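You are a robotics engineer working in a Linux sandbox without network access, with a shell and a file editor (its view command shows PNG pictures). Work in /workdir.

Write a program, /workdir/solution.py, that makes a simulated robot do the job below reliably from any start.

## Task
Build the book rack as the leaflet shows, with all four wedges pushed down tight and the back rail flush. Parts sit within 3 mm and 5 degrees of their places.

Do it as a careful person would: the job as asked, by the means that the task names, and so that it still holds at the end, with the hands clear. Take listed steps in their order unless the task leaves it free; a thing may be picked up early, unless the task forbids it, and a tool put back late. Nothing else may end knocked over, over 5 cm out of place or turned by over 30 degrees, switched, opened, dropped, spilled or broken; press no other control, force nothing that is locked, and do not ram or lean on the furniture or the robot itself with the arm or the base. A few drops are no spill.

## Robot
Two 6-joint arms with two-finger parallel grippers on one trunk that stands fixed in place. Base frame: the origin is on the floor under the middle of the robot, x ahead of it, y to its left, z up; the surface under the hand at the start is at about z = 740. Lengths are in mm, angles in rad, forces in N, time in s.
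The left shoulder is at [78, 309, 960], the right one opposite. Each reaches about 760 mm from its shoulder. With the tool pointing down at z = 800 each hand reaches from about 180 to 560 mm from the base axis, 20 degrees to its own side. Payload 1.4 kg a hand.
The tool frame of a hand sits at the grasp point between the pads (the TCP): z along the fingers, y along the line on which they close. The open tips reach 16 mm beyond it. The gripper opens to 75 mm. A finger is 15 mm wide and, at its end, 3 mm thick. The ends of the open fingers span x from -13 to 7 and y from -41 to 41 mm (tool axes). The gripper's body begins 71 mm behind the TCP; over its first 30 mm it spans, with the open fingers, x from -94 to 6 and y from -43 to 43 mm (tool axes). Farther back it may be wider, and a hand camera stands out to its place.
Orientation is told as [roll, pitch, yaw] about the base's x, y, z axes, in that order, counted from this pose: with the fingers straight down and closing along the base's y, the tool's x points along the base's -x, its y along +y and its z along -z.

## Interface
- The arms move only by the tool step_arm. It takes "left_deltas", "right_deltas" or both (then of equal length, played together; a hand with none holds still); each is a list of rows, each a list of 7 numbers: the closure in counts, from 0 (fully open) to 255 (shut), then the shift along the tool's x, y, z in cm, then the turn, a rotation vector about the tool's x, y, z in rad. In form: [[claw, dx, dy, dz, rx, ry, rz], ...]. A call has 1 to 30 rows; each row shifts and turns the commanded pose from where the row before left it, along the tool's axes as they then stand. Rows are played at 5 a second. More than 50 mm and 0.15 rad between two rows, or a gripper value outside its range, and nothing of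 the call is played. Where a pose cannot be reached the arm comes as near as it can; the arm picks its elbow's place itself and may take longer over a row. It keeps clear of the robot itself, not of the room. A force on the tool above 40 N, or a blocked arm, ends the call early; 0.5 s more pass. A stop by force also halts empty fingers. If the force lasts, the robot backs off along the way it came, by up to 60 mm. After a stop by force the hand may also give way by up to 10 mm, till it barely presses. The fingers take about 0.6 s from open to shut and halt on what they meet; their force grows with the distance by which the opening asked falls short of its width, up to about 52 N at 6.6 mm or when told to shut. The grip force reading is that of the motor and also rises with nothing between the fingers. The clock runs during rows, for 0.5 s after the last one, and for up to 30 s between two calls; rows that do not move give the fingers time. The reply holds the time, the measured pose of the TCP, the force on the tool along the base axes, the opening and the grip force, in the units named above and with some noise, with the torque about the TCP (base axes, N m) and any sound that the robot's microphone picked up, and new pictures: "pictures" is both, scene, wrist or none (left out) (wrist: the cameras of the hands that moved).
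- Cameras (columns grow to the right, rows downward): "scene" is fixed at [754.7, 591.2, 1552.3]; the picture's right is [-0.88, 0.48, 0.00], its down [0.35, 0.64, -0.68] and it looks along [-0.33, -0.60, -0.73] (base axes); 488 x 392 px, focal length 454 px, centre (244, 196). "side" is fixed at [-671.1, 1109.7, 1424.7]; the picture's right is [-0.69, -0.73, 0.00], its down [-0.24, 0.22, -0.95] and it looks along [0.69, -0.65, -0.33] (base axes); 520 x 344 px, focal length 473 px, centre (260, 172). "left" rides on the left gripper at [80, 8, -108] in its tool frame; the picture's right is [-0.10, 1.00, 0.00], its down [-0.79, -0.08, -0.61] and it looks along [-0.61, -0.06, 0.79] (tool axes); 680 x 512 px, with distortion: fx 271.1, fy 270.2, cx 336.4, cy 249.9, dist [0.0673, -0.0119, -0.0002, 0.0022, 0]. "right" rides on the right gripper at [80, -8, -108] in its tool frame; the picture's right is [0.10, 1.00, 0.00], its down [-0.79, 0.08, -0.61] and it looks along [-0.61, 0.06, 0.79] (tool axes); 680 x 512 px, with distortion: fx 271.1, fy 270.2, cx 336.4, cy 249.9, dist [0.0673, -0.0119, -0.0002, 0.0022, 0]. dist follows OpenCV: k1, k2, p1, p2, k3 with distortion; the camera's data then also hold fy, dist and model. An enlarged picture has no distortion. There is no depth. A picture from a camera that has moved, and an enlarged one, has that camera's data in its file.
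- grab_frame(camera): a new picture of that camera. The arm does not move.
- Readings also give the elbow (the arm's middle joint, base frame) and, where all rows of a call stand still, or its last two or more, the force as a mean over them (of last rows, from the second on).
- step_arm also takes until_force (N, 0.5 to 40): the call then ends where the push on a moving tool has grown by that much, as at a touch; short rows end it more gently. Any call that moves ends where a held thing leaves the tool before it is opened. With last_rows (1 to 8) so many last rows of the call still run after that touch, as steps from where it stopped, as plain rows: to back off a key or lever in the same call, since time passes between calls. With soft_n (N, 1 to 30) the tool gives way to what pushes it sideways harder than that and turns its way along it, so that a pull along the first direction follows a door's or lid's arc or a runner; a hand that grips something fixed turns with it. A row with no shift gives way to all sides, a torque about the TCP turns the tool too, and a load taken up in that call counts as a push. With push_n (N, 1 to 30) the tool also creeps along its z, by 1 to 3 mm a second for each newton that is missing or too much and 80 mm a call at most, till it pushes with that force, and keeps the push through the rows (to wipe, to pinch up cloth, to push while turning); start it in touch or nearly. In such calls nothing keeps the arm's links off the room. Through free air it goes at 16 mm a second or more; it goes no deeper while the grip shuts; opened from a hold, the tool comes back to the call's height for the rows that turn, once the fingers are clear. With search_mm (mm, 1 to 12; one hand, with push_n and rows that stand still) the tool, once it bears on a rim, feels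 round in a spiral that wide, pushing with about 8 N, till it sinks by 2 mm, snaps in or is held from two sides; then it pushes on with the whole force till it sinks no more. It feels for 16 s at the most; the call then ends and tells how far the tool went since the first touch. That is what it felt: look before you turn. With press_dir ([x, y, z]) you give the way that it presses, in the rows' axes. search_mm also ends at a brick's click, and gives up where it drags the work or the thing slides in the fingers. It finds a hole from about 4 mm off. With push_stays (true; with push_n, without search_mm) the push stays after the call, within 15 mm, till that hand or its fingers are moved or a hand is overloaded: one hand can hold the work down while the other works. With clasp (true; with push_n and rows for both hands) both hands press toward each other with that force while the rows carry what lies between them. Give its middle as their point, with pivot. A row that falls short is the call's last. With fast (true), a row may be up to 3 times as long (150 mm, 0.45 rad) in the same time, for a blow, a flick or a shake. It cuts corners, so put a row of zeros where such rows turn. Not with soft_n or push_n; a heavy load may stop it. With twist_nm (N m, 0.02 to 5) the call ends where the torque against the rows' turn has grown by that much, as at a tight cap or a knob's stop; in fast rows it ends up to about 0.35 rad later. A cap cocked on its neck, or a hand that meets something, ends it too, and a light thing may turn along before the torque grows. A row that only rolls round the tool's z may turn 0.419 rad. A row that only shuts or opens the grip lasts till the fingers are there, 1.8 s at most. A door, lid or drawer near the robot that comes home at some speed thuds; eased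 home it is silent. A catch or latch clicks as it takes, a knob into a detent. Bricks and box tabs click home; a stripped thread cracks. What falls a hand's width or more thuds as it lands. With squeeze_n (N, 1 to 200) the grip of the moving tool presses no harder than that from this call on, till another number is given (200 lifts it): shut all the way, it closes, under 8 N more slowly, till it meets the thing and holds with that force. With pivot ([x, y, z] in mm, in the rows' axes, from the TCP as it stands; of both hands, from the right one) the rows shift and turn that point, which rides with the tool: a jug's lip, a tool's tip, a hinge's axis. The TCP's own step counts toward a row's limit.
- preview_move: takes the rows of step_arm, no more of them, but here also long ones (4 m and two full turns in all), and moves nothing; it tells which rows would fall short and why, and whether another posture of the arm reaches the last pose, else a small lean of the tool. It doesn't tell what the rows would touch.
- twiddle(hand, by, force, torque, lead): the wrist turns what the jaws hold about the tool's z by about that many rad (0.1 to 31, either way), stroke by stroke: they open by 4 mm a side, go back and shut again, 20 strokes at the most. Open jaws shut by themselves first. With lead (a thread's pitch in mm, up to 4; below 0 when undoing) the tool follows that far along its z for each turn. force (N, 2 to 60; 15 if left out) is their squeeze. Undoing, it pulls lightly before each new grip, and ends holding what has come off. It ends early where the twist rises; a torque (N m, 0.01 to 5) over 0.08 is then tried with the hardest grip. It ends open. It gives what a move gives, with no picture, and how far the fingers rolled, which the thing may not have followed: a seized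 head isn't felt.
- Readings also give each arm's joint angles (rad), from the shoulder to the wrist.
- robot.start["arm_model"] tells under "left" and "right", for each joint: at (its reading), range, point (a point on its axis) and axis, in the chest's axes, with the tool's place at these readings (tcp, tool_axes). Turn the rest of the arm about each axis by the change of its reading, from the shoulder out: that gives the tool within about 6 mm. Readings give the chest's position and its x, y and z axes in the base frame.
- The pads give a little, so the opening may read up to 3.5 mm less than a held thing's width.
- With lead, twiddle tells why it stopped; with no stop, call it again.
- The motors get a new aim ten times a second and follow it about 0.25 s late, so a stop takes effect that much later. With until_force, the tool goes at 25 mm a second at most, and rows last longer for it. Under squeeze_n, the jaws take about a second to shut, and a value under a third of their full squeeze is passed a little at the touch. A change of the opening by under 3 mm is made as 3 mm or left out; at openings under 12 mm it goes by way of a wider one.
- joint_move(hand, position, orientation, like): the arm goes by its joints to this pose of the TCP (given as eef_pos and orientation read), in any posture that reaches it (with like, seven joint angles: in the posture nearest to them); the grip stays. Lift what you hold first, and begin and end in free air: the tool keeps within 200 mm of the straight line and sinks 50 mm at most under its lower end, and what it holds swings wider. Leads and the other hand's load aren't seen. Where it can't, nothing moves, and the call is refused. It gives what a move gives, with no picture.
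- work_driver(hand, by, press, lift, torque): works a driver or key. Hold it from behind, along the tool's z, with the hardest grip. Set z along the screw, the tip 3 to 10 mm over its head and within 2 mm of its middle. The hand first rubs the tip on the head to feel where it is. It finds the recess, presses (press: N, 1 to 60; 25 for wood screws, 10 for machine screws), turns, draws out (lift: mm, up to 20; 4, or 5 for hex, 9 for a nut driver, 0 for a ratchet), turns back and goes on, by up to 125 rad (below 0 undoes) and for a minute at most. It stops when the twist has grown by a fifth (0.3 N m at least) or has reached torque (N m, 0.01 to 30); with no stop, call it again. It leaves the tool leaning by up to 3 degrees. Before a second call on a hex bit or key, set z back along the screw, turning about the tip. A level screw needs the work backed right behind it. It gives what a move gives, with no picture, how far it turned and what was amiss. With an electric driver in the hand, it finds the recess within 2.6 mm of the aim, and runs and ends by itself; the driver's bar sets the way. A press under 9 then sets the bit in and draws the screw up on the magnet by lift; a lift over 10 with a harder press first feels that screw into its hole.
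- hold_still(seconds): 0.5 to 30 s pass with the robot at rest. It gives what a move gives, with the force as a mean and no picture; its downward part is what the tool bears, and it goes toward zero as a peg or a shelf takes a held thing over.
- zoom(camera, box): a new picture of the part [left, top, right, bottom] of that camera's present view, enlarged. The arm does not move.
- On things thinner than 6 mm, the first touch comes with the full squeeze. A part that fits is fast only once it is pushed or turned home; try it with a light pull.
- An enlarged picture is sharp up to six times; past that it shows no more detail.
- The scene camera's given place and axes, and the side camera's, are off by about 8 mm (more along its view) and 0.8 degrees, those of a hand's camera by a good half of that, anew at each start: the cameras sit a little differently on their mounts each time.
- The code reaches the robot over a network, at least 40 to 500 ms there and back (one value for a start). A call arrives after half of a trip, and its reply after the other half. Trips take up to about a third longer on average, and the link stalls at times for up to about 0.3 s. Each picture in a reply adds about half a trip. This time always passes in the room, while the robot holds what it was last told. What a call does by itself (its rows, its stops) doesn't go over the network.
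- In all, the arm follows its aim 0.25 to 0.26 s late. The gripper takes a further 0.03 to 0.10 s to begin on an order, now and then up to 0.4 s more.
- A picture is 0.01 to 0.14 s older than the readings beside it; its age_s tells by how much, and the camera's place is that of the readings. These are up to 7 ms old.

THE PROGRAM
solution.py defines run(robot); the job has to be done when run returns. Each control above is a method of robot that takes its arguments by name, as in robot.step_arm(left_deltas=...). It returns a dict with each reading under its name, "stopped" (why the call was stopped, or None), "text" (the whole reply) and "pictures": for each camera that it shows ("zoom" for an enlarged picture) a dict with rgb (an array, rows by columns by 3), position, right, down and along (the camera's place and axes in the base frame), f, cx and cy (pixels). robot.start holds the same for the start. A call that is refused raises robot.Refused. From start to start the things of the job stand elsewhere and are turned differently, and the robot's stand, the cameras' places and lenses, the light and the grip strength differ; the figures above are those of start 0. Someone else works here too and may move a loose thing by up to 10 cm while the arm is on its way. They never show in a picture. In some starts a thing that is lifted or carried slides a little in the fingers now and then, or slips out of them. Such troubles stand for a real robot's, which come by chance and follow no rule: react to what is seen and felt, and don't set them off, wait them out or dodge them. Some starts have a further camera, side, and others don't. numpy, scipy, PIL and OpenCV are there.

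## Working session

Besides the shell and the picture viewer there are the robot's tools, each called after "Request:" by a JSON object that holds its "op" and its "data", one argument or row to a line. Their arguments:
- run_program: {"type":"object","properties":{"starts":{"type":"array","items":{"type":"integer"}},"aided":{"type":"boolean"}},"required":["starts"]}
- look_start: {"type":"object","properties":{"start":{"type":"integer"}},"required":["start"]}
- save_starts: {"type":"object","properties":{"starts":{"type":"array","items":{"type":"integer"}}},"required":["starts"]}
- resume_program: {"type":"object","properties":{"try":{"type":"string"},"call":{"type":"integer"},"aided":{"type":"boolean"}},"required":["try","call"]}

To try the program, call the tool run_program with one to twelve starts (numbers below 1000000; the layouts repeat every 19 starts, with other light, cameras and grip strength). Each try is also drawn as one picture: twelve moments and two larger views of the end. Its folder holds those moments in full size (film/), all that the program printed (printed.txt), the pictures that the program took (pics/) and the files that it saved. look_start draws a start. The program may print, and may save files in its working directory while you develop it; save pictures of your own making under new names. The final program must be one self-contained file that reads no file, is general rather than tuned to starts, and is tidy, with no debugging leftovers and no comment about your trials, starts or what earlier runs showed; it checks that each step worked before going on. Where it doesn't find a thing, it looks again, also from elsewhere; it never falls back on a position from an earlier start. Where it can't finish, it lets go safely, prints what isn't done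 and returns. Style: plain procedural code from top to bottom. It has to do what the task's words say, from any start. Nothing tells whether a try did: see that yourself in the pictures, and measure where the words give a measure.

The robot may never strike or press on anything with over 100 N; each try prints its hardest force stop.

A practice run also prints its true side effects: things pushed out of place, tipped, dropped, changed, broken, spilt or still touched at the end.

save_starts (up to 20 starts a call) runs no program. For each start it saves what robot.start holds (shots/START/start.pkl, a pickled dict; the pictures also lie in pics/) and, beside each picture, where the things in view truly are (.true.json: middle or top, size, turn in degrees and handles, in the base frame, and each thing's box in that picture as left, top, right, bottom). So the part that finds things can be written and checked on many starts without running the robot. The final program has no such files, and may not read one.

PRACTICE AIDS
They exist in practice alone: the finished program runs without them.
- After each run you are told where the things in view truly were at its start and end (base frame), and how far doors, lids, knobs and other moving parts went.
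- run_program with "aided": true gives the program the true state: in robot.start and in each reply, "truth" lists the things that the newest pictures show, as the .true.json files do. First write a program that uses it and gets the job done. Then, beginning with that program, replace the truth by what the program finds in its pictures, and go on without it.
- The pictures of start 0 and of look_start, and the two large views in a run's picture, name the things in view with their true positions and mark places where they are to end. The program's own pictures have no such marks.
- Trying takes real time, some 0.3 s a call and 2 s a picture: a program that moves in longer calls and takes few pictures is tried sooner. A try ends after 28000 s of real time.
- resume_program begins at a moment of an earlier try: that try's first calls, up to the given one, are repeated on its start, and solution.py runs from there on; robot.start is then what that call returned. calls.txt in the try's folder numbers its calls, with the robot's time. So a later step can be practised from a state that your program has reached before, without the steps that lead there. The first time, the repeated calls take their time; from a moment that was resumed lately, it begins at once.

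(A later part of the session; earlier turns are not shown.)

```bash
cd /workdir; wc -l src/*.py; cat dev/build.sh; cat solution.py; cat src/a_geo.py src/b_arm.py
```

```text
  201 src/a_geo.py
   44 src/b_arm.py
  126 src/c_filter.py
  357 src/d_vision.py
  237 src/e_motion.py
   82 src/f_steps.py
  111 src/g_hands.py
  276 src/h_steps.py
 1434 total
cd /workdir/src && cat [a-z]_*.py > /workdir/dev/sol.py && cat >> /workdir/dev/sol.py <<'F'
def v6(M): return np.r_[M[:3,3],rotvec(M)/DEG]
F
import sys
sys.path.insert(0,'/workdir/dev')
import sol,hook
from sol import *
from hook import dev
def run(robot):
    R=hook.install(robot,'/workdir/runs/023_start16/ck/0322.pkl')
    for h in HANDS: arms[h]['push']=np.zeros(6)
    session['slow']=1
    try:
        fit_divider();hook.checkpoint('divider')
        fit_rail();hook.checkpoint('rail')
    except Trouble as e: print(e)
    finally: hook.finish()
"""Builds the book rack: shelf, two end boards, four wedges, divider, back rail.

The arms are soft and their readings are some degrees off, so a Kalman filter holds the pose of every
part, camera and arm. Each picture corrects it by matching the edges of the parts' known shapes.
Lengths are in mm. A pose is a 4 x 4 matrix, a twist is (shift, rotation vector).
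"""
import cv2
import numpy as np
from numpy.linalg import inv, norm, solve
from scipy.spatial.transform import Rotation

cv2.setNumThreads(1)

TABLE = 740.0
DEG = np.pi / 180
HANDS = ("left", "right")
SIDE = {"left": 1, "right": -1}
OTHER = {"left": "right", "right": "left"}


class Trouble(Exception):
    """A step did not work out."""


# ---------------------------------------------------------------- poses

def pose(axes, place):
    M = np.eye(4)
    M[:3, :3], M[:3, 3] = axes, place
    return M


def shift(x=0.0, y=0.0, z=0.0):
    return pose(np.eye(3), (x, y, z))


def turn(x=0.0, y=0.0, z=0.0):
    """The pose of a rotation vector given in degrees."""
    return expo(np.array([0, 0, 0, x, y, z]) * DEG)


def skew(w):
    return np.array([[0, -w[2], w[1]], [w[2], 0, -w[0]], [-w[1], w[0], 0]])


def expo(twist):
    a, W = norm(twist[3:]) + 1e-5, skew(twist[3:])
    b, c = (1 - np.cos(a)) / a ** 2, (a - np.sin(a)) / a ** 3
    return pose(cv2.Rodrigues(np.array(twist[3:], float))[0], (np.eye(3) + b * W + c * W @ W) @ twist[:3])


def rotvec(M):
    return Rotation.from_matrix(M[:3, :3]).as_rotvec()


def twist_of(M):
    w = rotvec(M)
    W = skew(w)
    return np.r_[(np.eye(3) - W / 2 + W @ W / 12) @ M[:3, 3], w]


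def adjoint(M):
    A = np.zeros((6, 6))
    A[:3, :3] = A[3:, 3:] = M[:3, :3]
    A[:3, 3:] = skew(M[:3, 3]) @ M[:3, :3]
    return A


def apply(M, points):
    return np.asarray(points) @ M[:3, :3].T + M[:3, 3]


def blend(A, B, share):
    """The pose that lies this share of the straight way from A to B."""
    axes = A[:3, :3] @ Rotation.from_rotvec(share * rotvec(inv(A) @ B)).as_matrix()
    return pose(axes, A[:3, 3] + share * (B[:3, 3] - A[:3, 3]))


def apart(A, B):
    """Distance in mm and angle in degrees between two poses."""
    return norm(A[:3, 3] - B[:3, 3]), norm(rotvec(inv(A) @ B)) / DEG


def yaw_of(M):
    return np.arctan2(-M[0, 1], M[1, 1]) / DEG


# ---------------------------------------------------------------- shapes
# Axes of every part as it sits in the rack: x to the back, y along the shelf, z up from its lowest point.

def loft(*tubes):
    """Faces and edges of a solid. A tube is a row of cross-sections; the first is the outline, the others are holes."""
    outline = tubes[0]
    cap = np.cross(outline[0], np.roll(outline[0], -1, 0)).sum(0)
    sense = np.sign(cap @ (outline[-1, 0] - outline[0, 0]))
    cap = sense * cap / norm(cap)
    faces = [([t[0] for t in tubes], -cap), ([t[-1] for t in tubes], cap)]
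    edges = []
    for t in tubes:
        u = np.roll(t, -1, 1)
        n = sense * np.cross(u[:-1] - t[:-1], t[1:] - t[:-1])
        n /= norm(n, axis=2, keepdims=True)
        for j in range(t.shape[1]):
            normals = [-cap, *n[:, j], cap]
            edges += [(t[i, j], u[i, j], normals[i], normals[i + 1]) for i in range(len(t))]
            for i in range(len(t) - 1):
                faces.append(([np.array([t[i, j], u[i, j], u[i + 1, j], t[i + 1, j]])], n[i, j]))
                edges.append((t[i, j], t[i + 1, j], n[i, j], n[i, j - 1]))
    return faces, edges


def prism(axes, low, high, outline, *holes):
    """An anticlockwise outline in the plane of the first two axes, drawn out along the third."""
    E = np.eye(3)[["xyz".index(a) for a in axes]]
    loops = [outline] + [h[::-1] for h in holes]
    return loft(*[np.array([[(*p, level) for p in loop] for level in (low, high)]) @ E for loop in loops])


def rect(x0, x1, y0, y1):
    return [(x0, y0), (x1, y0), (x1, y1), (x0, y1)]


def block(x0, x1, y0, y1, z0, z1):
    return prism("xyz", z0, z1, rect(x0, x1, y0, y1))


def shape(solids, boxes=(), wooden=True):
    """Faces hide things, edges are matched in pictures, boxes and the points on the edges serve to keep clear."""
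    edges = np.array([e for s in solids for e in s[1]])
    dots = np.vstack([np.linspace(a, b, int(norm(b - a) / 14) + 2) for a, b in edges[:, :2]])
    dots = dots[np.unique(np.round(dots / 5), axis=0, return_index=True)[1]]
    return {"faces": [f for s in solids for f in s[0]], "edges": edges, "dots": dots,
            "boxes": np.array(boxes, float).reshape(-1, 3, 2), "wooden": wooden}


def joined(*placed):
    """One shape out of several, each shifted to its place."""
    solids = [([([loop + M[:3, 3] for loop in loops], n) for loops, n in s["faces"]], s["edges"] + np.outer((1, 1, 0, 0), M[:3, 3]))
              for s, M in placed]
    return shape(solids, np.vstack([s["boxes"] + M[:3, 3:] for s, M in placed]))


def shelf_shape():
    half = [(60, 110), (46, 110), (46, 153.5), (44.5, 155), (19.5, 155), (18, 153.5), (18, 110)]
    end = half + [(-x, y) for x, y in half[::-1]]
    holes = [rect(x - 5.45, x + 5.45, y - 8.25, y + 8.25) for x in (-32, 32) for y in (-131, 131)]
    plate = prism("xyz", 25, 39, end + [(-x, -y) for x, y in end], rect(-25.5, 25.5, -6.4, 6.4), *holes)
    runners = [block(x - 6, x + 6, -110, 110, 0, 25) for x in (-49.5, 49.5)]
    return shape([plate] + runners, [(-60, 60, -110, 110, 0, 39), (-46, -18, -155, 155, 25, 39), (18, 46, -155, 155, 25, 39)])


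def board_shape():
    outline = [(-66, 0), (-39, 0), (-30, 11), (30, 11), (39, 0), (66, 0), (66, 120), (56, 120), (56, 105.7), (42, 105.7), (42, 120),
               (27.5, 120), (-52, 97), (-66, 84)]
    boxes = [(x, 66, -7.5, 7.5, 0, z) for x, z in ((-66, 97), (-45, 104), (-20, 112), (5, 120))]
    return shape([prism("xzy", -7.5, 7.5, outline, rect(17.3, 46.7, 23.7, 40), rect(-46.7, -17.3, 23.7, 40))], boxes)


def divider_shape():
    outline = [(-60, 11), (-25, 11), (-25, 0), (25, 0), (25, 11), (60, 11), (60, 91), (56, 91), (56, 77), (42, 77), (42, 91),
               (27.3, 91), (-45, 69), (-60, 56)]
    return shape([prism("xzy", -6, 6, outline)], [(x, 60, -6, 6, 11, z) for x, z in ((-60, 70), (-35, 81), (0, 91))])


def rail_shape():
    notches = [p for y, w in ((-117.5, 8.5), (0, 6.8), (117.5, 8.5)) for p in ((y - w, 0), (y - w, 14.5), (y + w, 14.5), (y + w, 0))]
    return shape([prism("yzx", -6, 6, [(-139, 0)] + notches + [(139, 0), (139, 28), (-139, 28)])], [(-6, 6, -139, 139, 0, 28)])


def wedge_shape():
    sizes = [(0, 3.8, 3.45), (1, 4.8, 4.5), (75.1, 4.8, 9.65), (76, 4.8, 9.1)]
    solid = loft(np.array([[(*p, z) for p in rect(-x, x, -y, y)] for z, x, y in sizes]))
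    return shape([solid], [(-5, 5, -7, 7, 0, 38), (-5, 5, -10, 10, 38, 76)])


def finger_solid(side, gap=0.0):
    """A finger in the axes of the tool, from its tip to its base."""
    sizes = [(15.92, 1.52, 5.23, 0.46, 2.2), (14.71, -4.81, 5.97, 0.07, 2.88), (0.9, -17.16, 6.31, 0.08, 5.12),
             (-12.29, -28.96, 6.38, 0.85, 7.45), (-20.47, -36.4, 6.47, 1.34, 10.73), (-40.94, -54.78, 6.47, 2.6, 19.38),
             (-49.17, -68.03, 6.51, 3.11, 22.78), (-57, -94, 6.5, 3.5, 23.7), (-71, -94, 6.5, 3.5, 24)]
    return loft(np.array([[(x, side * (y + gap / 2), z) for x, y in rect(*size)] for z, *size in sizes]))


FINGERS = {side: shape([finger_solid(side)]) for side in (1, -1)}
OPEN_FINGERS = shape([finger_solid(1, 75), finger_solid(-1, 75)], wooden=False)
OPEN_FINGERS["edges"] = OPEN_FINGERS["edges"][OPEN_FINGERS["edges"][:, :2, 2].min(1) > -45]
LINK = shape([block(-45, 45, -45, 45, -15, 115)], [(-45, 45, -45, 45, -15, 115)])
PALM_BOXES = [(-94, 6, -43, 43, -101, -66), (-74, -14, -30, 30, -200, -101)]
PALM = shape([block(*b) for b in PALM_BOXES + [(-14, 94, -12, 12, -122, -94)]], PALM_BOXES)
STAND_BOXES = [(-80, 80, -28, 28, 0, 17.3), (-80, 80, -668.5, -542, 0, 17.3), (-195, -155, -170, 30, 0, 27.3)]
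STANDS = shape([block(*b) for b in STAND_BOXES], STAND_BOXES)
SHELF, BOARD, DIVIDER, RAIL = shelf_shape(), board_shape(), divider_shape(), rail_shape()
WEDGE = wedge_shape()
WEDGES = ["wedge %d" % i for i in range(1, 5)]

# The kit as it comes: each part's shape and its place in the stands, counted from under the left board.
KIT = {"left board": (BOARD, shift(0, 0, 6)), "right board": (BOARD, shift(0, -570, 6)), "divider": (DIVIDER, shift(0, -640, 7.5)),
       **{name: (WEDGE, shift(-175, -145 + 50 * i, 4)) for i, name in enumerate(WEDGES)}}
FULL_STANDS = joined((STANDS, np.eye(4)), *KIT.values())


# ---------------------------------------------------------------- arm geometry

JOINTS = [0, 1, 3, 4, 5, 6]
JOINT_POINTS = np.array([[0, 0, 919], [20, 0, 960], [20, 0, 1224], [265, 0, 1284], [304.5, 0, 1210], [265, 0, 1174.7]])
JOINT_AXES = np.array([[0, 0, 1], [0, 1, 0], [0, 1, 0], [0, 1, 0], [-1, 0, 0], [0, 0, -1.0]])
JOINT_ZERO = np.array([0, 0, 90, 90, 90, 0]) * DEG
JOINT_RANGE = np.array([[-2.58, 3.01], [-1.53, 2.05], [0.035, 3.05], [-1.536, 1.536], [0.035, 3.1], [-2.059, 2.059]])
DOWN = np.diag([-1.0, 1, -1, 1])
UPPER_ARM, FOREARM = 264.0, np.hypot(245, 60)


def forward(hand, q):
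    """The tool's pose at these joint angles, each joint's twist, and a point on each joint."""
    M = shift(60, 300 * SIDE[hand])
    twists, points = np.zeros((6, 6)), np.zeros((6, 3))
    for i in range(6):
        axis = JOINT_AXES[i] * (1 if i in (1, 2, 3) else -SIDE[hand])
        points[i], along = apply(M, JOINT_POINTS[i]), M[:3, :3] @ axis
        twists[:, i] = np.r_[skew(points[i]) @ along, along]
        R = cv2.Rodrigues(axis * (q[i] - JOINT_ZERO[i]))[0]
        M = M @ pose(R, JOINT_POINTS[i] - R @ JOINT_POINTS[i])
    return M @ shift(221, 0, 1043.7) @ DOWN, twists, points


def inverse(hand, M):
    """Joint angles for a tool pose, and the room left to stretch the arm, in mm (below 0: out of reach)."""
    wrist = apply(M, (-44, 0, -166.3)) - (60, 300 * SIDE[hand], 960)
    swing = np.arctan2(wrist[1], wrist[0])
    R = (turn(z=-swing / DEG) @ M @ DOWN)[:3, :3]
    pitch, roll, spin = np.arctan2(R[0, 2], R[2, 2]), -np.arcsin(np.clip(R[1, 2], -1, 1)), np.arctan2(R[1, 0], R[1, 1])
    out, up = np.hypot(*wrist[:2]) - 20 + 74 * np.sin(pitch), wrist[2] + 74 * np.cos(pitch)
    span = np.hypot(out, up)
    bend = np.arccos(np.clip((span ** 2 - UPPER_ARM ** 2 - FOREARM ** 2) / (2 * UPPER_ARM * FOREARM), -1, 1))
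    shoulder = np.arctan2(out, up) - np.arctan2(FOREARM * np.sin(bend), UPPER_ARM + FOREARM * np.cos(bend))
    elbow = bend - np.arctan2(245, 60)
    s = SIDE[hand]
    return JOINT_ZERO + [-s * swing, shoulder, elbow, pitch - shoulder - elbow, s * roll, s * spin], UPPER_ARM + FOREARM - span


def reading(reply, hand):
    axes = Rotation.from_euler("xyz", reply[hand + "_orientation"]).as_matrix()
    return pose(axes, reply[hand + "_eef_pos"]) @ DOWN
```

```bash
cd /workdir; cat src/c_filter.py src/d_vision.py
```

```text
# ---------------------------------------------------------------- what is known of the world
# Every thing has six unknowns: a pose on its parent, or for an arm the errors of its joint readings.

things = {}
arms = {}
session = {}


def spread(x, y, z, rx, ry, rz):
    """A covariance from standard deviations in mm and degrees."""
    return np.diag([x, y, z, rx * DEG, ry * DEG, rz * DEG]) ** 2


def believe(name, cov, **facts):
    """Enters a thing or replaces what is known of it."""
    if name not in things:
        things[name] = {"at": slice(6 * len(things), 6 * len(things) + 6), "parent": None, "shape": None,
                        "play": np.zeros((6, 6))}
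        session["cov"] = np.pad(session["cov"], (0, 6))
    things[name].update(facts)
    at = things[name]["at"]
    session["cov"][at, :] = session["cov"][:, at] = 0
    session["cov"][at, at] = cov


def doubt(name, cov, keep=1.0):
    """Adds doubt to a thing, after scaling the old doubt down to this share."""
    at = things[name]["at"]
    session["cov"][at, :] *= keep
    session["cov"][:, at] *= keep
    session["cov"][at, at] += cov


def frame(name):
    """A thing's pose in the room, and how its twist there depends on the unknowns."""
    if name is None:
        return np.eye(4), np.zeros((6, len(session["cov"])))
    if name in HANDS:
        base, J = frame(name + " base")
        M, twists, _ = forward(name, arms[name]["q"] + joint_error(name))
        J[:, things[name + " offset"]["at"]] = J[:, things[name + " slack"]["at"]] = adjoint(base) @ twists
        return base @ M, J
    M, J = frame(things[name]["parent"])
    M = M @ things[name]["pose"]
    J[:, things[name]["at"]] = adjoint(M)
    return M, J


def where(name):
    return frame(name)[0]


def joint_error(hand):
    return things[hand + " offset"]["angles"] + things[hand + " slack"]["angles"]


def relative(name, origin):
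    """A thing's pose as seen from another, and how its own twist depends on the unknowns."""
    (M, J), (C, K) = frame(name), frame(origin)
    return inv(C) @ M, adjoint(inv(M)) @ (J - K)


def correct(name, origin, best, information):
    """Kalman update: the thing stands at this pose as seen from the origin, on evidence of this weight."""
    J = relative(name, origin)[1]
    PJ = session["cov"] @ J.T
    S = J @ PJ
    for _ in range(2):
        step = PJ @ solve(S, twist_of(inv(relative(name, origin)[0]) @ best))
        for t in things.values():
            if "angles" in t:
                t["angles"] = t["angles"] + step[t["at"]]
            else:
                t["pose"] = t["pose"] @ expo(step[t["at"]])
    cov = session["cov"] - PJ @ solve(np.eye(6) + information @ S, information) @ PJ.T
    session["cov"] = (cov + cov.T) / 2


SLACK = np.diag(np.array([0.2, 0.12, 0.15, 0.2, 0.2, 0.2]) * DEG) ** 2


def note_tool(hand, tool):
    """Takes in a reading of the tool's pose. The farther an arm has moved, the less is left of its passing errors."""
    q = inverse(hand, tool)[0]
    moved = max(0, norm(q - arms[hand]["q"]) - 0.002)
    keep = np.exp(-moved / 0.5 - 0.15 * min(1, moved / 0.01))
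    things[hand + " slack"]["angles"] *= keep
    doubt(hand + " slack", SLACK * (1 - keep ** 2), keep)
    arms[hand]["q"] = q


def note(reply):
    for hand in HANDS:
        note_tool(hand, reading(reply, hand))
        arms[hand]["opening"] = reply[hand + "_opening"]
    return reply


def camera_pose(picture):
    u, _, v = np.linalg.svd(np.c_[picture["right"], picture["down"], picture["along"]])
    return pose(u @ v, picture["position"])


def begin(robot):
    """Sets up the arms and cameras from the first readings."""
    things.clear()
    arms.clear()
    start = robot.start
    session.update(robot=robot, cov=np.zeros((0, 0)), dice=np.random.default_rng(0), lenses={})
    for hand in HANDS:
        tool = reading(start, hand)
        arms[hand] = {"q": inverse(hand, tool)[0], "command": tool, "claw": 0, "holds": None,
                      "way": np.zeros(6), "push": np.zeros(6), "lead": np.outer([-1, 1], [0.45, 1.4, 1.2, 1.2, 1.1, 0.8]) * DEG}
        arms[hand]["aim"] = arms[hand]["q"]
        believe(hand + " base", spread(8, 8, 8, 0.4, 0.4, 0.4), pose=np.eye(4))
        believe(hand + " offset", np.diag(np.array([0.8, 0.8, 0.8, 3.5, 2, 2]) * DEG) ** 2, angles=np.zeros(6))
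        believe(hand + " slack", SLACK, angles=np.zeros(6))
        mount = arms[hand]["mount"] = inv(tool) @ camera_pose(start["pictures"][hand])
        believe(hand + " camera", spread(3.5, 3.5, 7, 0.4, 0.4, 0.4), parent=hand, pose=mount)
    for name, picture in start["pictures"].items():
        session["lenses"][name] = {key: picture[key] for key in ("f", "cx", "cy")} | {"size": picture["rgb"].shape[1::-1]}
        if name not in HANDS:
            believe(name + " camera", spread(7, 7, 11, 0.7, 0.7, 0.7), pose=camera_pose(picture))
    note(start)


# ---------------------------------------------------------------- seeing

TONES = np.array([[1 / 3, 1 / 3, 1 / 3], [1.73, -1.73, 0], [1, 1, -2]], np.float32)
NEAREST, FEW_MARKS, GOOD_FIT, SURE_FIT = 30, 10, 0.5, 0.6
ON_TABLE = spread(3, 3, 0, 0, 0, 1.5)


def view_of(camera, picture):
    """A picture without distortion, as brightness, red against green and yellow against blue."""
    K = np.array([[picture["f"], 0, picture["cx"] - 0.5], [0, picture.get("fy", picture["f"]), picture["cy"] - 0.5], [0, 0, 1]])
    rgb = np.ascontiguousarray(picture["rgb"])
    if "dist" in picture:
        lens, K = K, K @ np.diag([1.09, 1.09, 1])
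        rgb = cv2.undistort(rgb, lens, np.array(picture["dist"], float), None, K)
    tones = np.log(rgb.astype(np.float32) + 12) @ TONES.T
    return {"camera": camera + " camera", "rgb": rgb, "K": K, "tones": cv2.GaussianBlur(tones, (0, 0), 0.8), "slopes": {},
            "log": [],  # DEV
            "robot": np.zeros(rgb.shape[:2], np.float32)}


def project(view, P):
    return P[..., :2] / np.maximum(P[..., 2:], 1) * np.diag(view["K"])[:2] + view["K"][:2, 2]


def across(view, P, D):
    """The unit normals, in the picture, of edges through the points P along D."""
    d = project(view, P + D) - project(view, P)
    return d[..., ::-1] * (-1, 1) / (norm(d, axis=-1, keepdims=True) + 1e-9)


def lookup(image, U):
    """The image's values at these pixels; zero outside of it."""
    flat = U.reshape(-1, U.shape[-2], 2).astype(np.float32)
    values = np.concatenate([cv2.remap(image, flat[i:i + 30000], None, cv2.INTER_LINEAR) for i in range(0, len(flat), 30000)])
    return values.reshape(U.shape[:-1] + image.shape[2:])


def gripper_solids(tool, opening):
    return [(FINGERS[s], tool @ shift(y=s * opening / 2)) for s in (1, -1)] + [(PALM, tool)]


def link_solids(hand, q):
    """Rough boxes round the upper arm, the forearm and the wrist."""
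    base = where(hand + " base")
    tool, twists, joints = forward(hand, q + joint_error(hand))
    joints, side = apply(base, [*joints[1:4], apply(tool, (-44, 0, -166))]), base[:3, :3] @ twists[3:, 1]
    return [(LINK, pose(np.c_[np.cross(side, b - a) / norm(b - a) * deep, side * wide, (b - a) / 100], a))
            for a, b, deep, wide in zip(joints, joints[1:], (1, 1, 1.4), (1, 1, 1.4))]


def robot_solids(hand):
    return gripper_solids(where(hand), arms[hand]["opening"]) + link_solids(hand, arms[hand]["q"])


def before_lens(loop):
    """The part of a polygon, in the camera's axes, that lies ahead of the lens."""
    if loop[:, 2].min() >= NEAREST:
        return loop
    corners = []
    for a, b in zip(loop, np.roll(loop, -1, 0)):
        if a[2] >= NEAREST:
            corners.append(a)
        if (a[2] >= NEAREST) != (b[2] >= NEAREST):
            corners.append(a + (b - a) * (NEAREST - a[2]) / (b[2] - a[2]))
    return np.array(corners)


def nearness(view, solids):
    """One over the depth of the nearest of these solids, at each pixel."""
    height, width = view["rgb"].shape[:2]
    K, camera = view["K"], inv(where(view["camera"]))
    near = np.zeros((height, width), np.float32)
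    xs, ys = (np.arange(width) - K[0, 2]) / K[0, 0], (np.arange(height) - K[1, 2]) / K[1, 1]
    for solid, M in solids:
        M = camera @ M
        for loops, normal in solid["faces"]:
            normal = M[:3, :3] @ normal
            level = normal @ apply(M, loops[0][0])
            if level > -1e-3:
                continue
            loops = [loop for loop in (before_lens(apply(M, loop)) for loop in loops) if len(loop)]
            if not loops:
                continue
            U = [project(view, loop) for loop in loops]
            (x0, y0), (x1, y1) = np.maximum(U[0].min(0), 0).astype(int), np.minimum(U[0].max(0) + 2, (width, height)).astype(int)
            if x1 > x0 and y1 > y0:
                inside = np.zeros((y1 - y0, x1 - x0), np.uint8)
                cv2.fillPoly(inside, [np.round((u - (x0, y0)) * 16).astype(np.int32) for u in U], 1, shift=4)
                plane = (normal[0] * xs[x0:x1] + normal[1] * ys[y0:y1, None] + normal[2]) / level
                near[y0:y1, x0:x1] = np.maximum(near[y0:y1, x0:x1], np.minimum(plane, 1 / loops[0][:, 2].min()) * inside)
    return near


def parts():
    return [name for name, t in things.items() if t["shape"] is not None]


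def marks_on(solid, counts):
    """Points spread over a shape's edges, so many on each, with the edge's direction, faces and number."""
    E = solid["edges"]
    edge = np.repeat(np.arange(len(E)), counts)
    share = (np.arange(len(edge)) - np.repeat(np.cumsum(counts) - counts, counts) + 0.5) / counts[edge]
    along = (E[:, 1] - E[:, 0])[edge]
    return {"point": E[edge, 0] + along * share[:, None], "along": along / norm(along, axis=1, keepdims=True),
            "faces": E[edge, 2:], "edge": edge, "worth": (0.7 + 0.3 * counts[edge]) ** -0.5}


def pick(marks, chosen):
    return {key: values[chosen] for key, values in marks.items()}


def visible_marks(view, solid, M, near):
    """The marks on the outlines and creases of a shape at M, in the camera's axes, that nothing hides.

    Where a mark has bare table on one side, "wood" tells on which side of it the part lies."""
    E = solid["edges"]
    A, B = apply(M, E[:, 0]), apply(M, E[:, 1])
    facing = -np.einsum("efi,ei->ef", E[:, 2:] @ M[:3, :3].T, (A + B) / norm(A + B, axis=1, keepdims=True))
    shows = (facing[:, 0] * facing[:, 1] < 0) | ((facing.min(1) > 0.13) & (np.sum(E[:, 2] * E[:, 3], 1) < 0.6))
    shows &= np.maximum(A[:, 2], B[:, 2]) > NEAREST
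    marks = marks_on(solid, np.minimum(norm(project(view, A) - project(view, B), axis=1) / 6 + 0.3, 150).astype(int) * shows)
    P = apply(M, marks["point"])
    U = project(view, P)
    inside = (P[:, 2] > NEAREST) & (U > 4).all(1) & (U < np.array(near.shape[::-1]) - 5).all(1)
    N = across(view, P, marks["along"] @ M[:3, :3].T)

    def near_at(offset):
        V = np.round(U + offset * N).astype(int) * inside[:, None]
        return near[V[:, 1], V[:, 0]]

    marks["rim"] = (facing.min(1) < 0)[marks["edge"]]
    marks["wood"] = ((near_at(2) > 0).astype(int) - (near_at(-2) > 0)) * solid["wooden"]
    return pick(marks, inside & (near_at(0) * (P[:, 2] - 1.5) < 1))


def edge_score(view, marks, poses, blur):
    """For each pose in the camera's axes, how strongly the picture shows edges where the marks fall."""
    if blur not in view["slopes"]:
        tones = cv2.GaussianBlur(view["tones"], (0, 0), blur)
        gx, gy = cv2.Sobel(tones, -1, 1, 0) * blur, cv2.Sobel(tones, -1, 0, 1) * blur
        free = view["robot"] == 0
        view["slopes"][blur] = [(a * b) @ np.ones(3, np.float32) * free for a, b in ((gx, gx), (gx, 2 * gy), (gy, gy))]
    points, along, faces = (marks[key].astype(np.float32) for key in ("point", "along", "faces"))
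    scores = []
    for i in range(0, len(poses), 250):
        M = poses[i:i + 250, :3].astype(np.float32)
        rows = (view["K"].astype(np.float32) @ M).transpose(1, 0, 2)
        (u, v, w), (du, dv, dw) = rows[..., :3] @ points.T + rows[..., 3:], rows[..., :3] @ along.T
        u, v = u / np.maximum(w, 1), v / np.maximum(w, 1)
        nx, ny = v * dw - dv, du - u * dw
        xx, xy, yy = (cv2.remap(image, u, v, cv2.INTER_LINEAR) for image in view["slopes"][blur])
        slope = np.sqrt(np.abs(xx * nx * nx + xy * nx * ny + yy * ny * ny) / (nx * nx + ny * ny + 1e-9))
        eye = -np.einsum("nij,ni->nj", M[..., :3], M[..., 3])
        front = np.logical_or(*[eye @ faces[:, k].T > np.sum(points * faces[:, k], 1) for k in (0, 1)])
        scores.append((np.minimum(slope, 1.5) * front) @ marks["worth"].astype(np.float32))
    return np.concatenate(scores)


def scatter(poses, cov, count):
    """Random poses round these."""
    dice = session["dice"]
    twists = dice.multivariate_normal(np.zeros(6), cov, count, method="eigh", check_valid="ignore")
    steps = np.tile(np.eye(4), (count, 1, 1))
    steps[:, :3, :3] = Rotation.from_rotvec(twists[:, 3:]).as_matrix()
    steps[:, :3, 3] = twists[:, :3] + np.cross(twists[:, 3:], twists[:, :3]) / 2
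    return np.concatenate([poses, poses[dice.integers(len(poses), size=count)] @ steps])


def climb(view, marks, poses, cov, blurs):
    """The best pose among these and ever closer random ones round the best."""
    marks = pick(marks, session["dice"].permutation(len(marks["edge"]))[:160])
    for blur in blurs:
        poses = poses[np.argsort(-edge_score(view, marks, poses, blur))[:max(12, len(poses) // 150)]]
        cov = cov / 7
        best, poses = poses[0], scatter(poses, cov, 60 * len(poses))
    return best


def nearest_edges(view, U, N, wood, reach):
    """How far along its normal each mark lies from the likeliest edge within reach, and that edge's strength."""
    steps = np.arange(-reach - 2, reach + 3)
    grid = U[:, None, None] + N[:, None, None] * steps[:, None] + (N[:, ::-1] * (-1, 1))[:, None, None] * np.array([-2, 0, 2])[:, None, None]
    line = lookup(view["tones"], grid).mean(1)
    change = line[:, 2:] - line[:, :-2]
    slope = norm(change, axis=2) * np.where(wood[:, None] == 0, 1, np.clip(wood[:, None] * change[..., 1] / 0.06, 0, 1))
    before, here, after = slope[:, :-2], slope[:, 1:-1], slope[:, 2:]
    merit = np.sqrt(here) * (here >= after) * (here > before) * np.exp(-(steps[2:-2] / reach) ** 2)
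    at = np.arange(len(U)), merit.argmax(1)
    fine = 0.5 * (before[at] - after[at]) / np.minimum(before[at] - 2 * here[at] + after[at], -1e-6)
    return steps[2:-2][at[1]] + np.clip(fine, -0.5, 0.5), here[at] * (merit[at] > 0)


def pixel_rates(view, marks, M):
    """The marks' pixels and normals, and how far a twist of the thing moves each along its normal."""
    P = apply(M, marks["point"])
    N, f = across(view, P, marks["along"] @ M[:3, :3].T), view["K"][0, 0]
    rate = (np.c_[N, -np.sum(N * P[:, :2], 1) / P[:, 2]] * f / P[:, 2:]) @ M[:3, :3]
    return project(view, P), N, np.c_[rate, np.cross(marks["point"], rate)], f / P[:, 2]


def snap(view, marks, M, expected, cov):
    """Draws a pose onto the picture's edges. Gives it, the weight of the evidence and the share of marks that fit."""
    alike = 0.7 + 0.3 * np.bincount(marks["edge"])[marks["edge"]]
    for reach in (6, 5, 4, 3, 3, 3):
        U, N, rates, scale = pixel_rates(view, marks, M)
        miss, strength = nearest_edges(view, U, N, marks["wood"], reach)
        weight = np.clip(strength / 0.15, 0, 1) / (1 + (3 * miss / reach) ** 2) ** 2 / (0.3 ** 2 + (0.2 * scale) ** 2) / alike
        information = rates.T @ (rates * weight[:, None])
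        pull = cov @ rates.T @ (weight * miss) - twist_of(inv(expected) @ M)
        M = M @ expo(solve(np.eye(6) + cov @ information, pull))
    fits = (np.abs(miss) < 1 + 0.3 * scale) & (strength > 0.07)
    return M, information, np.average(fits, weights=np.where(marks["rim"], 1, 0.25) / np.sqrt(alike))


def match(view, name, close=np.zeros((6, 6)), enough=GOOD_FIT):
    """Fits one part in a view and corrects the filter. Gives the share of its edges that fit, or None if it is out of sight.

    close is the weight of what a search has already found in this view. The part counts as moved by its play
    only if that fits clearly better."""
    solid, camera = things[name]["shape"], where(view["camera"])
    expected, J = relative(name, view["camera"])
    others = np.maximum(view["robot"], nearness(view, [(things[n]["shape"], where(n)) for n in parts() if n != name]))

    def marks_at(M):
        return visible_marks(view, solid, M, np.maximum(others, cv2.erode(nearness(view, [(solid, camera @ M)]), None)))

    def best_fit(cov):
        rough = solve(np.eye(6) + cov @ close, cov)
        blur = np.sqrt(np.percentile(np.sum(rates @ rough * rates, 1), 90))
        fits = [snap(view, marks, expected, expected, cov)]
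        if blur > 1.5 and fits[0][2] < 0.95:
            count, blurs = (16000, (3, 3, 2, 1.2, 1.2)) if blur > 25 else (5000, (3, 2, 1.2, 1.2)) if blur > 8 else (1200, (1.2, 1.2, 1.2))
            guess = climb(view, marks, scatter(expected[None], rough * 1.5, count), rough, blurs)
            new_marks = marks_at(guess)
            if len(new_marks["edge"]) >= max(FEW_MARKS, len(marks["edge"]) / 2):
                fits.append(snap(view, new_marks, guess, expected, cov))
        M, information, fit = fits[-1] if fits[-1][2] > fits[0][2] + 0.03 else fits[0]
        step = twist_of(inv(expected) @ M)
        view["log"].append((name, len(marks["edge"]), round(blur, 1), round(fit, 2), 0, round(step @ solve(cov, step))))  # DEV
        return M, information, fit * (step @ solve(cov, step) < 60)

    marks = marks_at(expected)
    if len(marks["edge"]) < FEW_MARKS:
        return None
    rates, cov = pixel_rates(view, marks, expected)[2], J @ session["cov"] @ J.T
    M, information, fit = best_fit(cov)
    for play, poor in ((things[name]["play"], 0.85), (things[name]["play"] * 16, 0.75)):
        if fit < poor and play.any() and len(rates) > 25:
            moved = best_fit(cov + play)
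            if moved[2] > max(fit + 0.08 + 2 / len(rates), poor - 0.2):
                doubt(name, play)
                M, information, fit = moved
                view["log"].append(("MOVED", 0, 0, 0, 0, 0))  # DEV
    if fit > enough:
        correct(name, view["camera"], M, information)
    return fit


def match_all(view):
    """Fits every part, those that fill most of the picture first."""
    camera, empty = inv(where(view["camera"])), np.zeros_like(view["robot"])
    size = {n: len(visible_marks(view, things[n]["shape"], camera @ where(n), empty)["edge"]) for n in parts()}
    return {n: match(view, n) if size[n] >= FEW_MARKS else None for n in sorted(size, key=size.get, reverse=True)}


def mask_robot(view):
    view["robot"] = cv2.dilate(nearness(view, robot_solids("left") + robot_solids("right")), None, iterations=3)
    return view


def match_fingers(hand, picture):
    """Finds where the camera sits on a hand from the open fingers in its picture."""
    view = view_of(hand, picture)
    believe("fingers", spread(0.3, 0.3, 0.3, 0.05, 0.05, 0.05), parent=hand, pose=np.eye(4), shape=OPEN_FINGERS)
    fit = match(view, "fingers")
    things["fingers"]["shape"] = None
    session["view"] = view  # DEV
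    return fit is not None and fit > GOOD_FIT


def turned(rests, most=180, step=3):
    """These resting poses, turned every way about the upright."""
    return [turn(z=yaw) @ rest for rest in rests for yaw in np.arange(-most, most, step)]


def candidates(view, solid, rests, region):
    """The resting poses on a grid over the table at which the picture shows wood that no known part accounts for."""
    tones, camera = view["tones"], inv(where(view["camera"]))
    table = np.median(tones[tones[..., 1] <= np.percentile(tones[..., 1], 8)], 0)
    known = nearness(view, [(things[n]["shape"], where(n)) for n in parts()]) > 0
    wood = ((tones[..., 1] > table[1] + 0.33) & (tones[..., 2] > table[2] + 0.22) & ~known).astype(np.uint8)
    wood = cv2.dilate(cv2.morphologyEx(wood, cv2.MORPH_OPEN, None), None).astype(np.float32)
    wood = np.maximum(wood, 0.75 * known, dtype=np.float32)
    x, y = np.meshgrid(np.arange(*region[0], 6), np.arange(*region[1], 6))
    spots = np.c_[x.ravel(), y.ravel(), np.full(x.size, TABLE)].astype(np.float32)
    middles, halves = solid["boxes"].mean(2), np.diff(solid["boxes"])[..., 0] / 2
    cores = np.vstack([middles + np.maximum(halves - 6, 0) * (sx, sy, sz) for sx in (-1, 0, 1) for sy in (-1, -0.5, 0, 0.5, 1) for sz in (-1, 1)])
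    cores = session["dice"].permutation(np.unique(cores, axis=0))[:40]
    poses, seen_from = [], apply(camera, spots)
    for M in rests:
        left, offsets = np.arange(len(spots)), apply(M, cores) @ camera[:3, :3].T
        for count, least in ((2, 0.3), (6, 0.6), (len(cores), 0.82)):
            if len(left):
                left = left[lookup(wood, project(view, seen_from[left] + offsets[:count, None])).mean(0) > least]
        poses += [camera @ shift(*spot) @ M for spot in spots[left]]
    return session["dice"].permutation(poses)[:30000]


def find(view, name, solid, rests, region):
    """Searches a region of the table for a part in any of these resting poses, and enters it if it is there."""
    if name in things:
        things[name]["shape"] = None
    poses, camera = candidates(view, solid, rests, region), where(view["camera"])
    lengths = norm(solid["edges"][:, 1] - solid["edges"][:, 0], axis=1)
    marks = marks_on(solid, np.round(lengths * 160 / lengths.sum() + 0.1).astype(int))
    if len(poses):
        poses = poses[np.argsort(-edge_score(view, marks, poses, 2))]
    for _ in range(4):
        if not len(poses):
            break
        flat = adjoint(pose((camera @ poses[0])[:3, :3].T, (0, 0, 0)))
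        best = climb(view, marks, poses[:1], flat @ spread(10, 10, 0, 0, 0, 5) @ flat.T, (2, 2, 1.2, 1.2))
        believe(name, flat @ spread(50, 50, 0.2, 0.1, 0.1, 10) @ flat.T, parent=None, pose=camera @ best, shape=solid,
                play=flat @ ON_TABLE @ flat.T)
        if (match(view, name, inv(spread(3, 3, 3, 1, 1, 1)), SURE_FIT) or 0) > SURE_FIT:
            return True
        things[name]["shape"] = None
        poses = poses[norm(poses[:, :3, 3] - poses[0, :3, 3], axis=1) > 25]
    return False


def photograph(camera, points=None):
    """A new view, enlarged round some points in the room if any are given."""
    robot, lens = session["robot"], session["lenses"][camera]
    if points is not None:
        P, size = apply(inv(where(camera + " camera")), points), np.array(lens["size"])
        U = np.clip(P[:, :2] / np.maximum(P[:, 2:], 1) * lens["f"] + (lens["cx"], lens["cy"]), 0, size)
        share = np.clip(np.max((np.ptp(U, axis=0) + 30) / size), 0.25, 1)
        corner = np.clip((U.min(0) + U.max(0) - share * size) / 2, 0, (1 - share) * size)
    if points is None or share > 0.85:
        picture = robot.grab_frame(camera=camera)["pictures"][camera]
    else:
        picture = robot.zoom(camera=camera, box=[int(u) for u in (*corner, *(corner + share * size))])["pictures"]["zoom"]
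    if camera in HANDS:
        note_tool(camera, camera_pose(picture) @ inv(arms[camera]["mount"]))
    return mask_robot(view_of(camera, picture))


def look(camera, points=None):
    """Takes a picture and fits the parts in it. Gives the share of each part's edges that fit."""
    view = photograph(camera, points)
    session["view"] = view  # DEV
    return match_all(view)


def shows(camera, name):
    return (look(camera)[name] or 0) > GOOD_FIT
```

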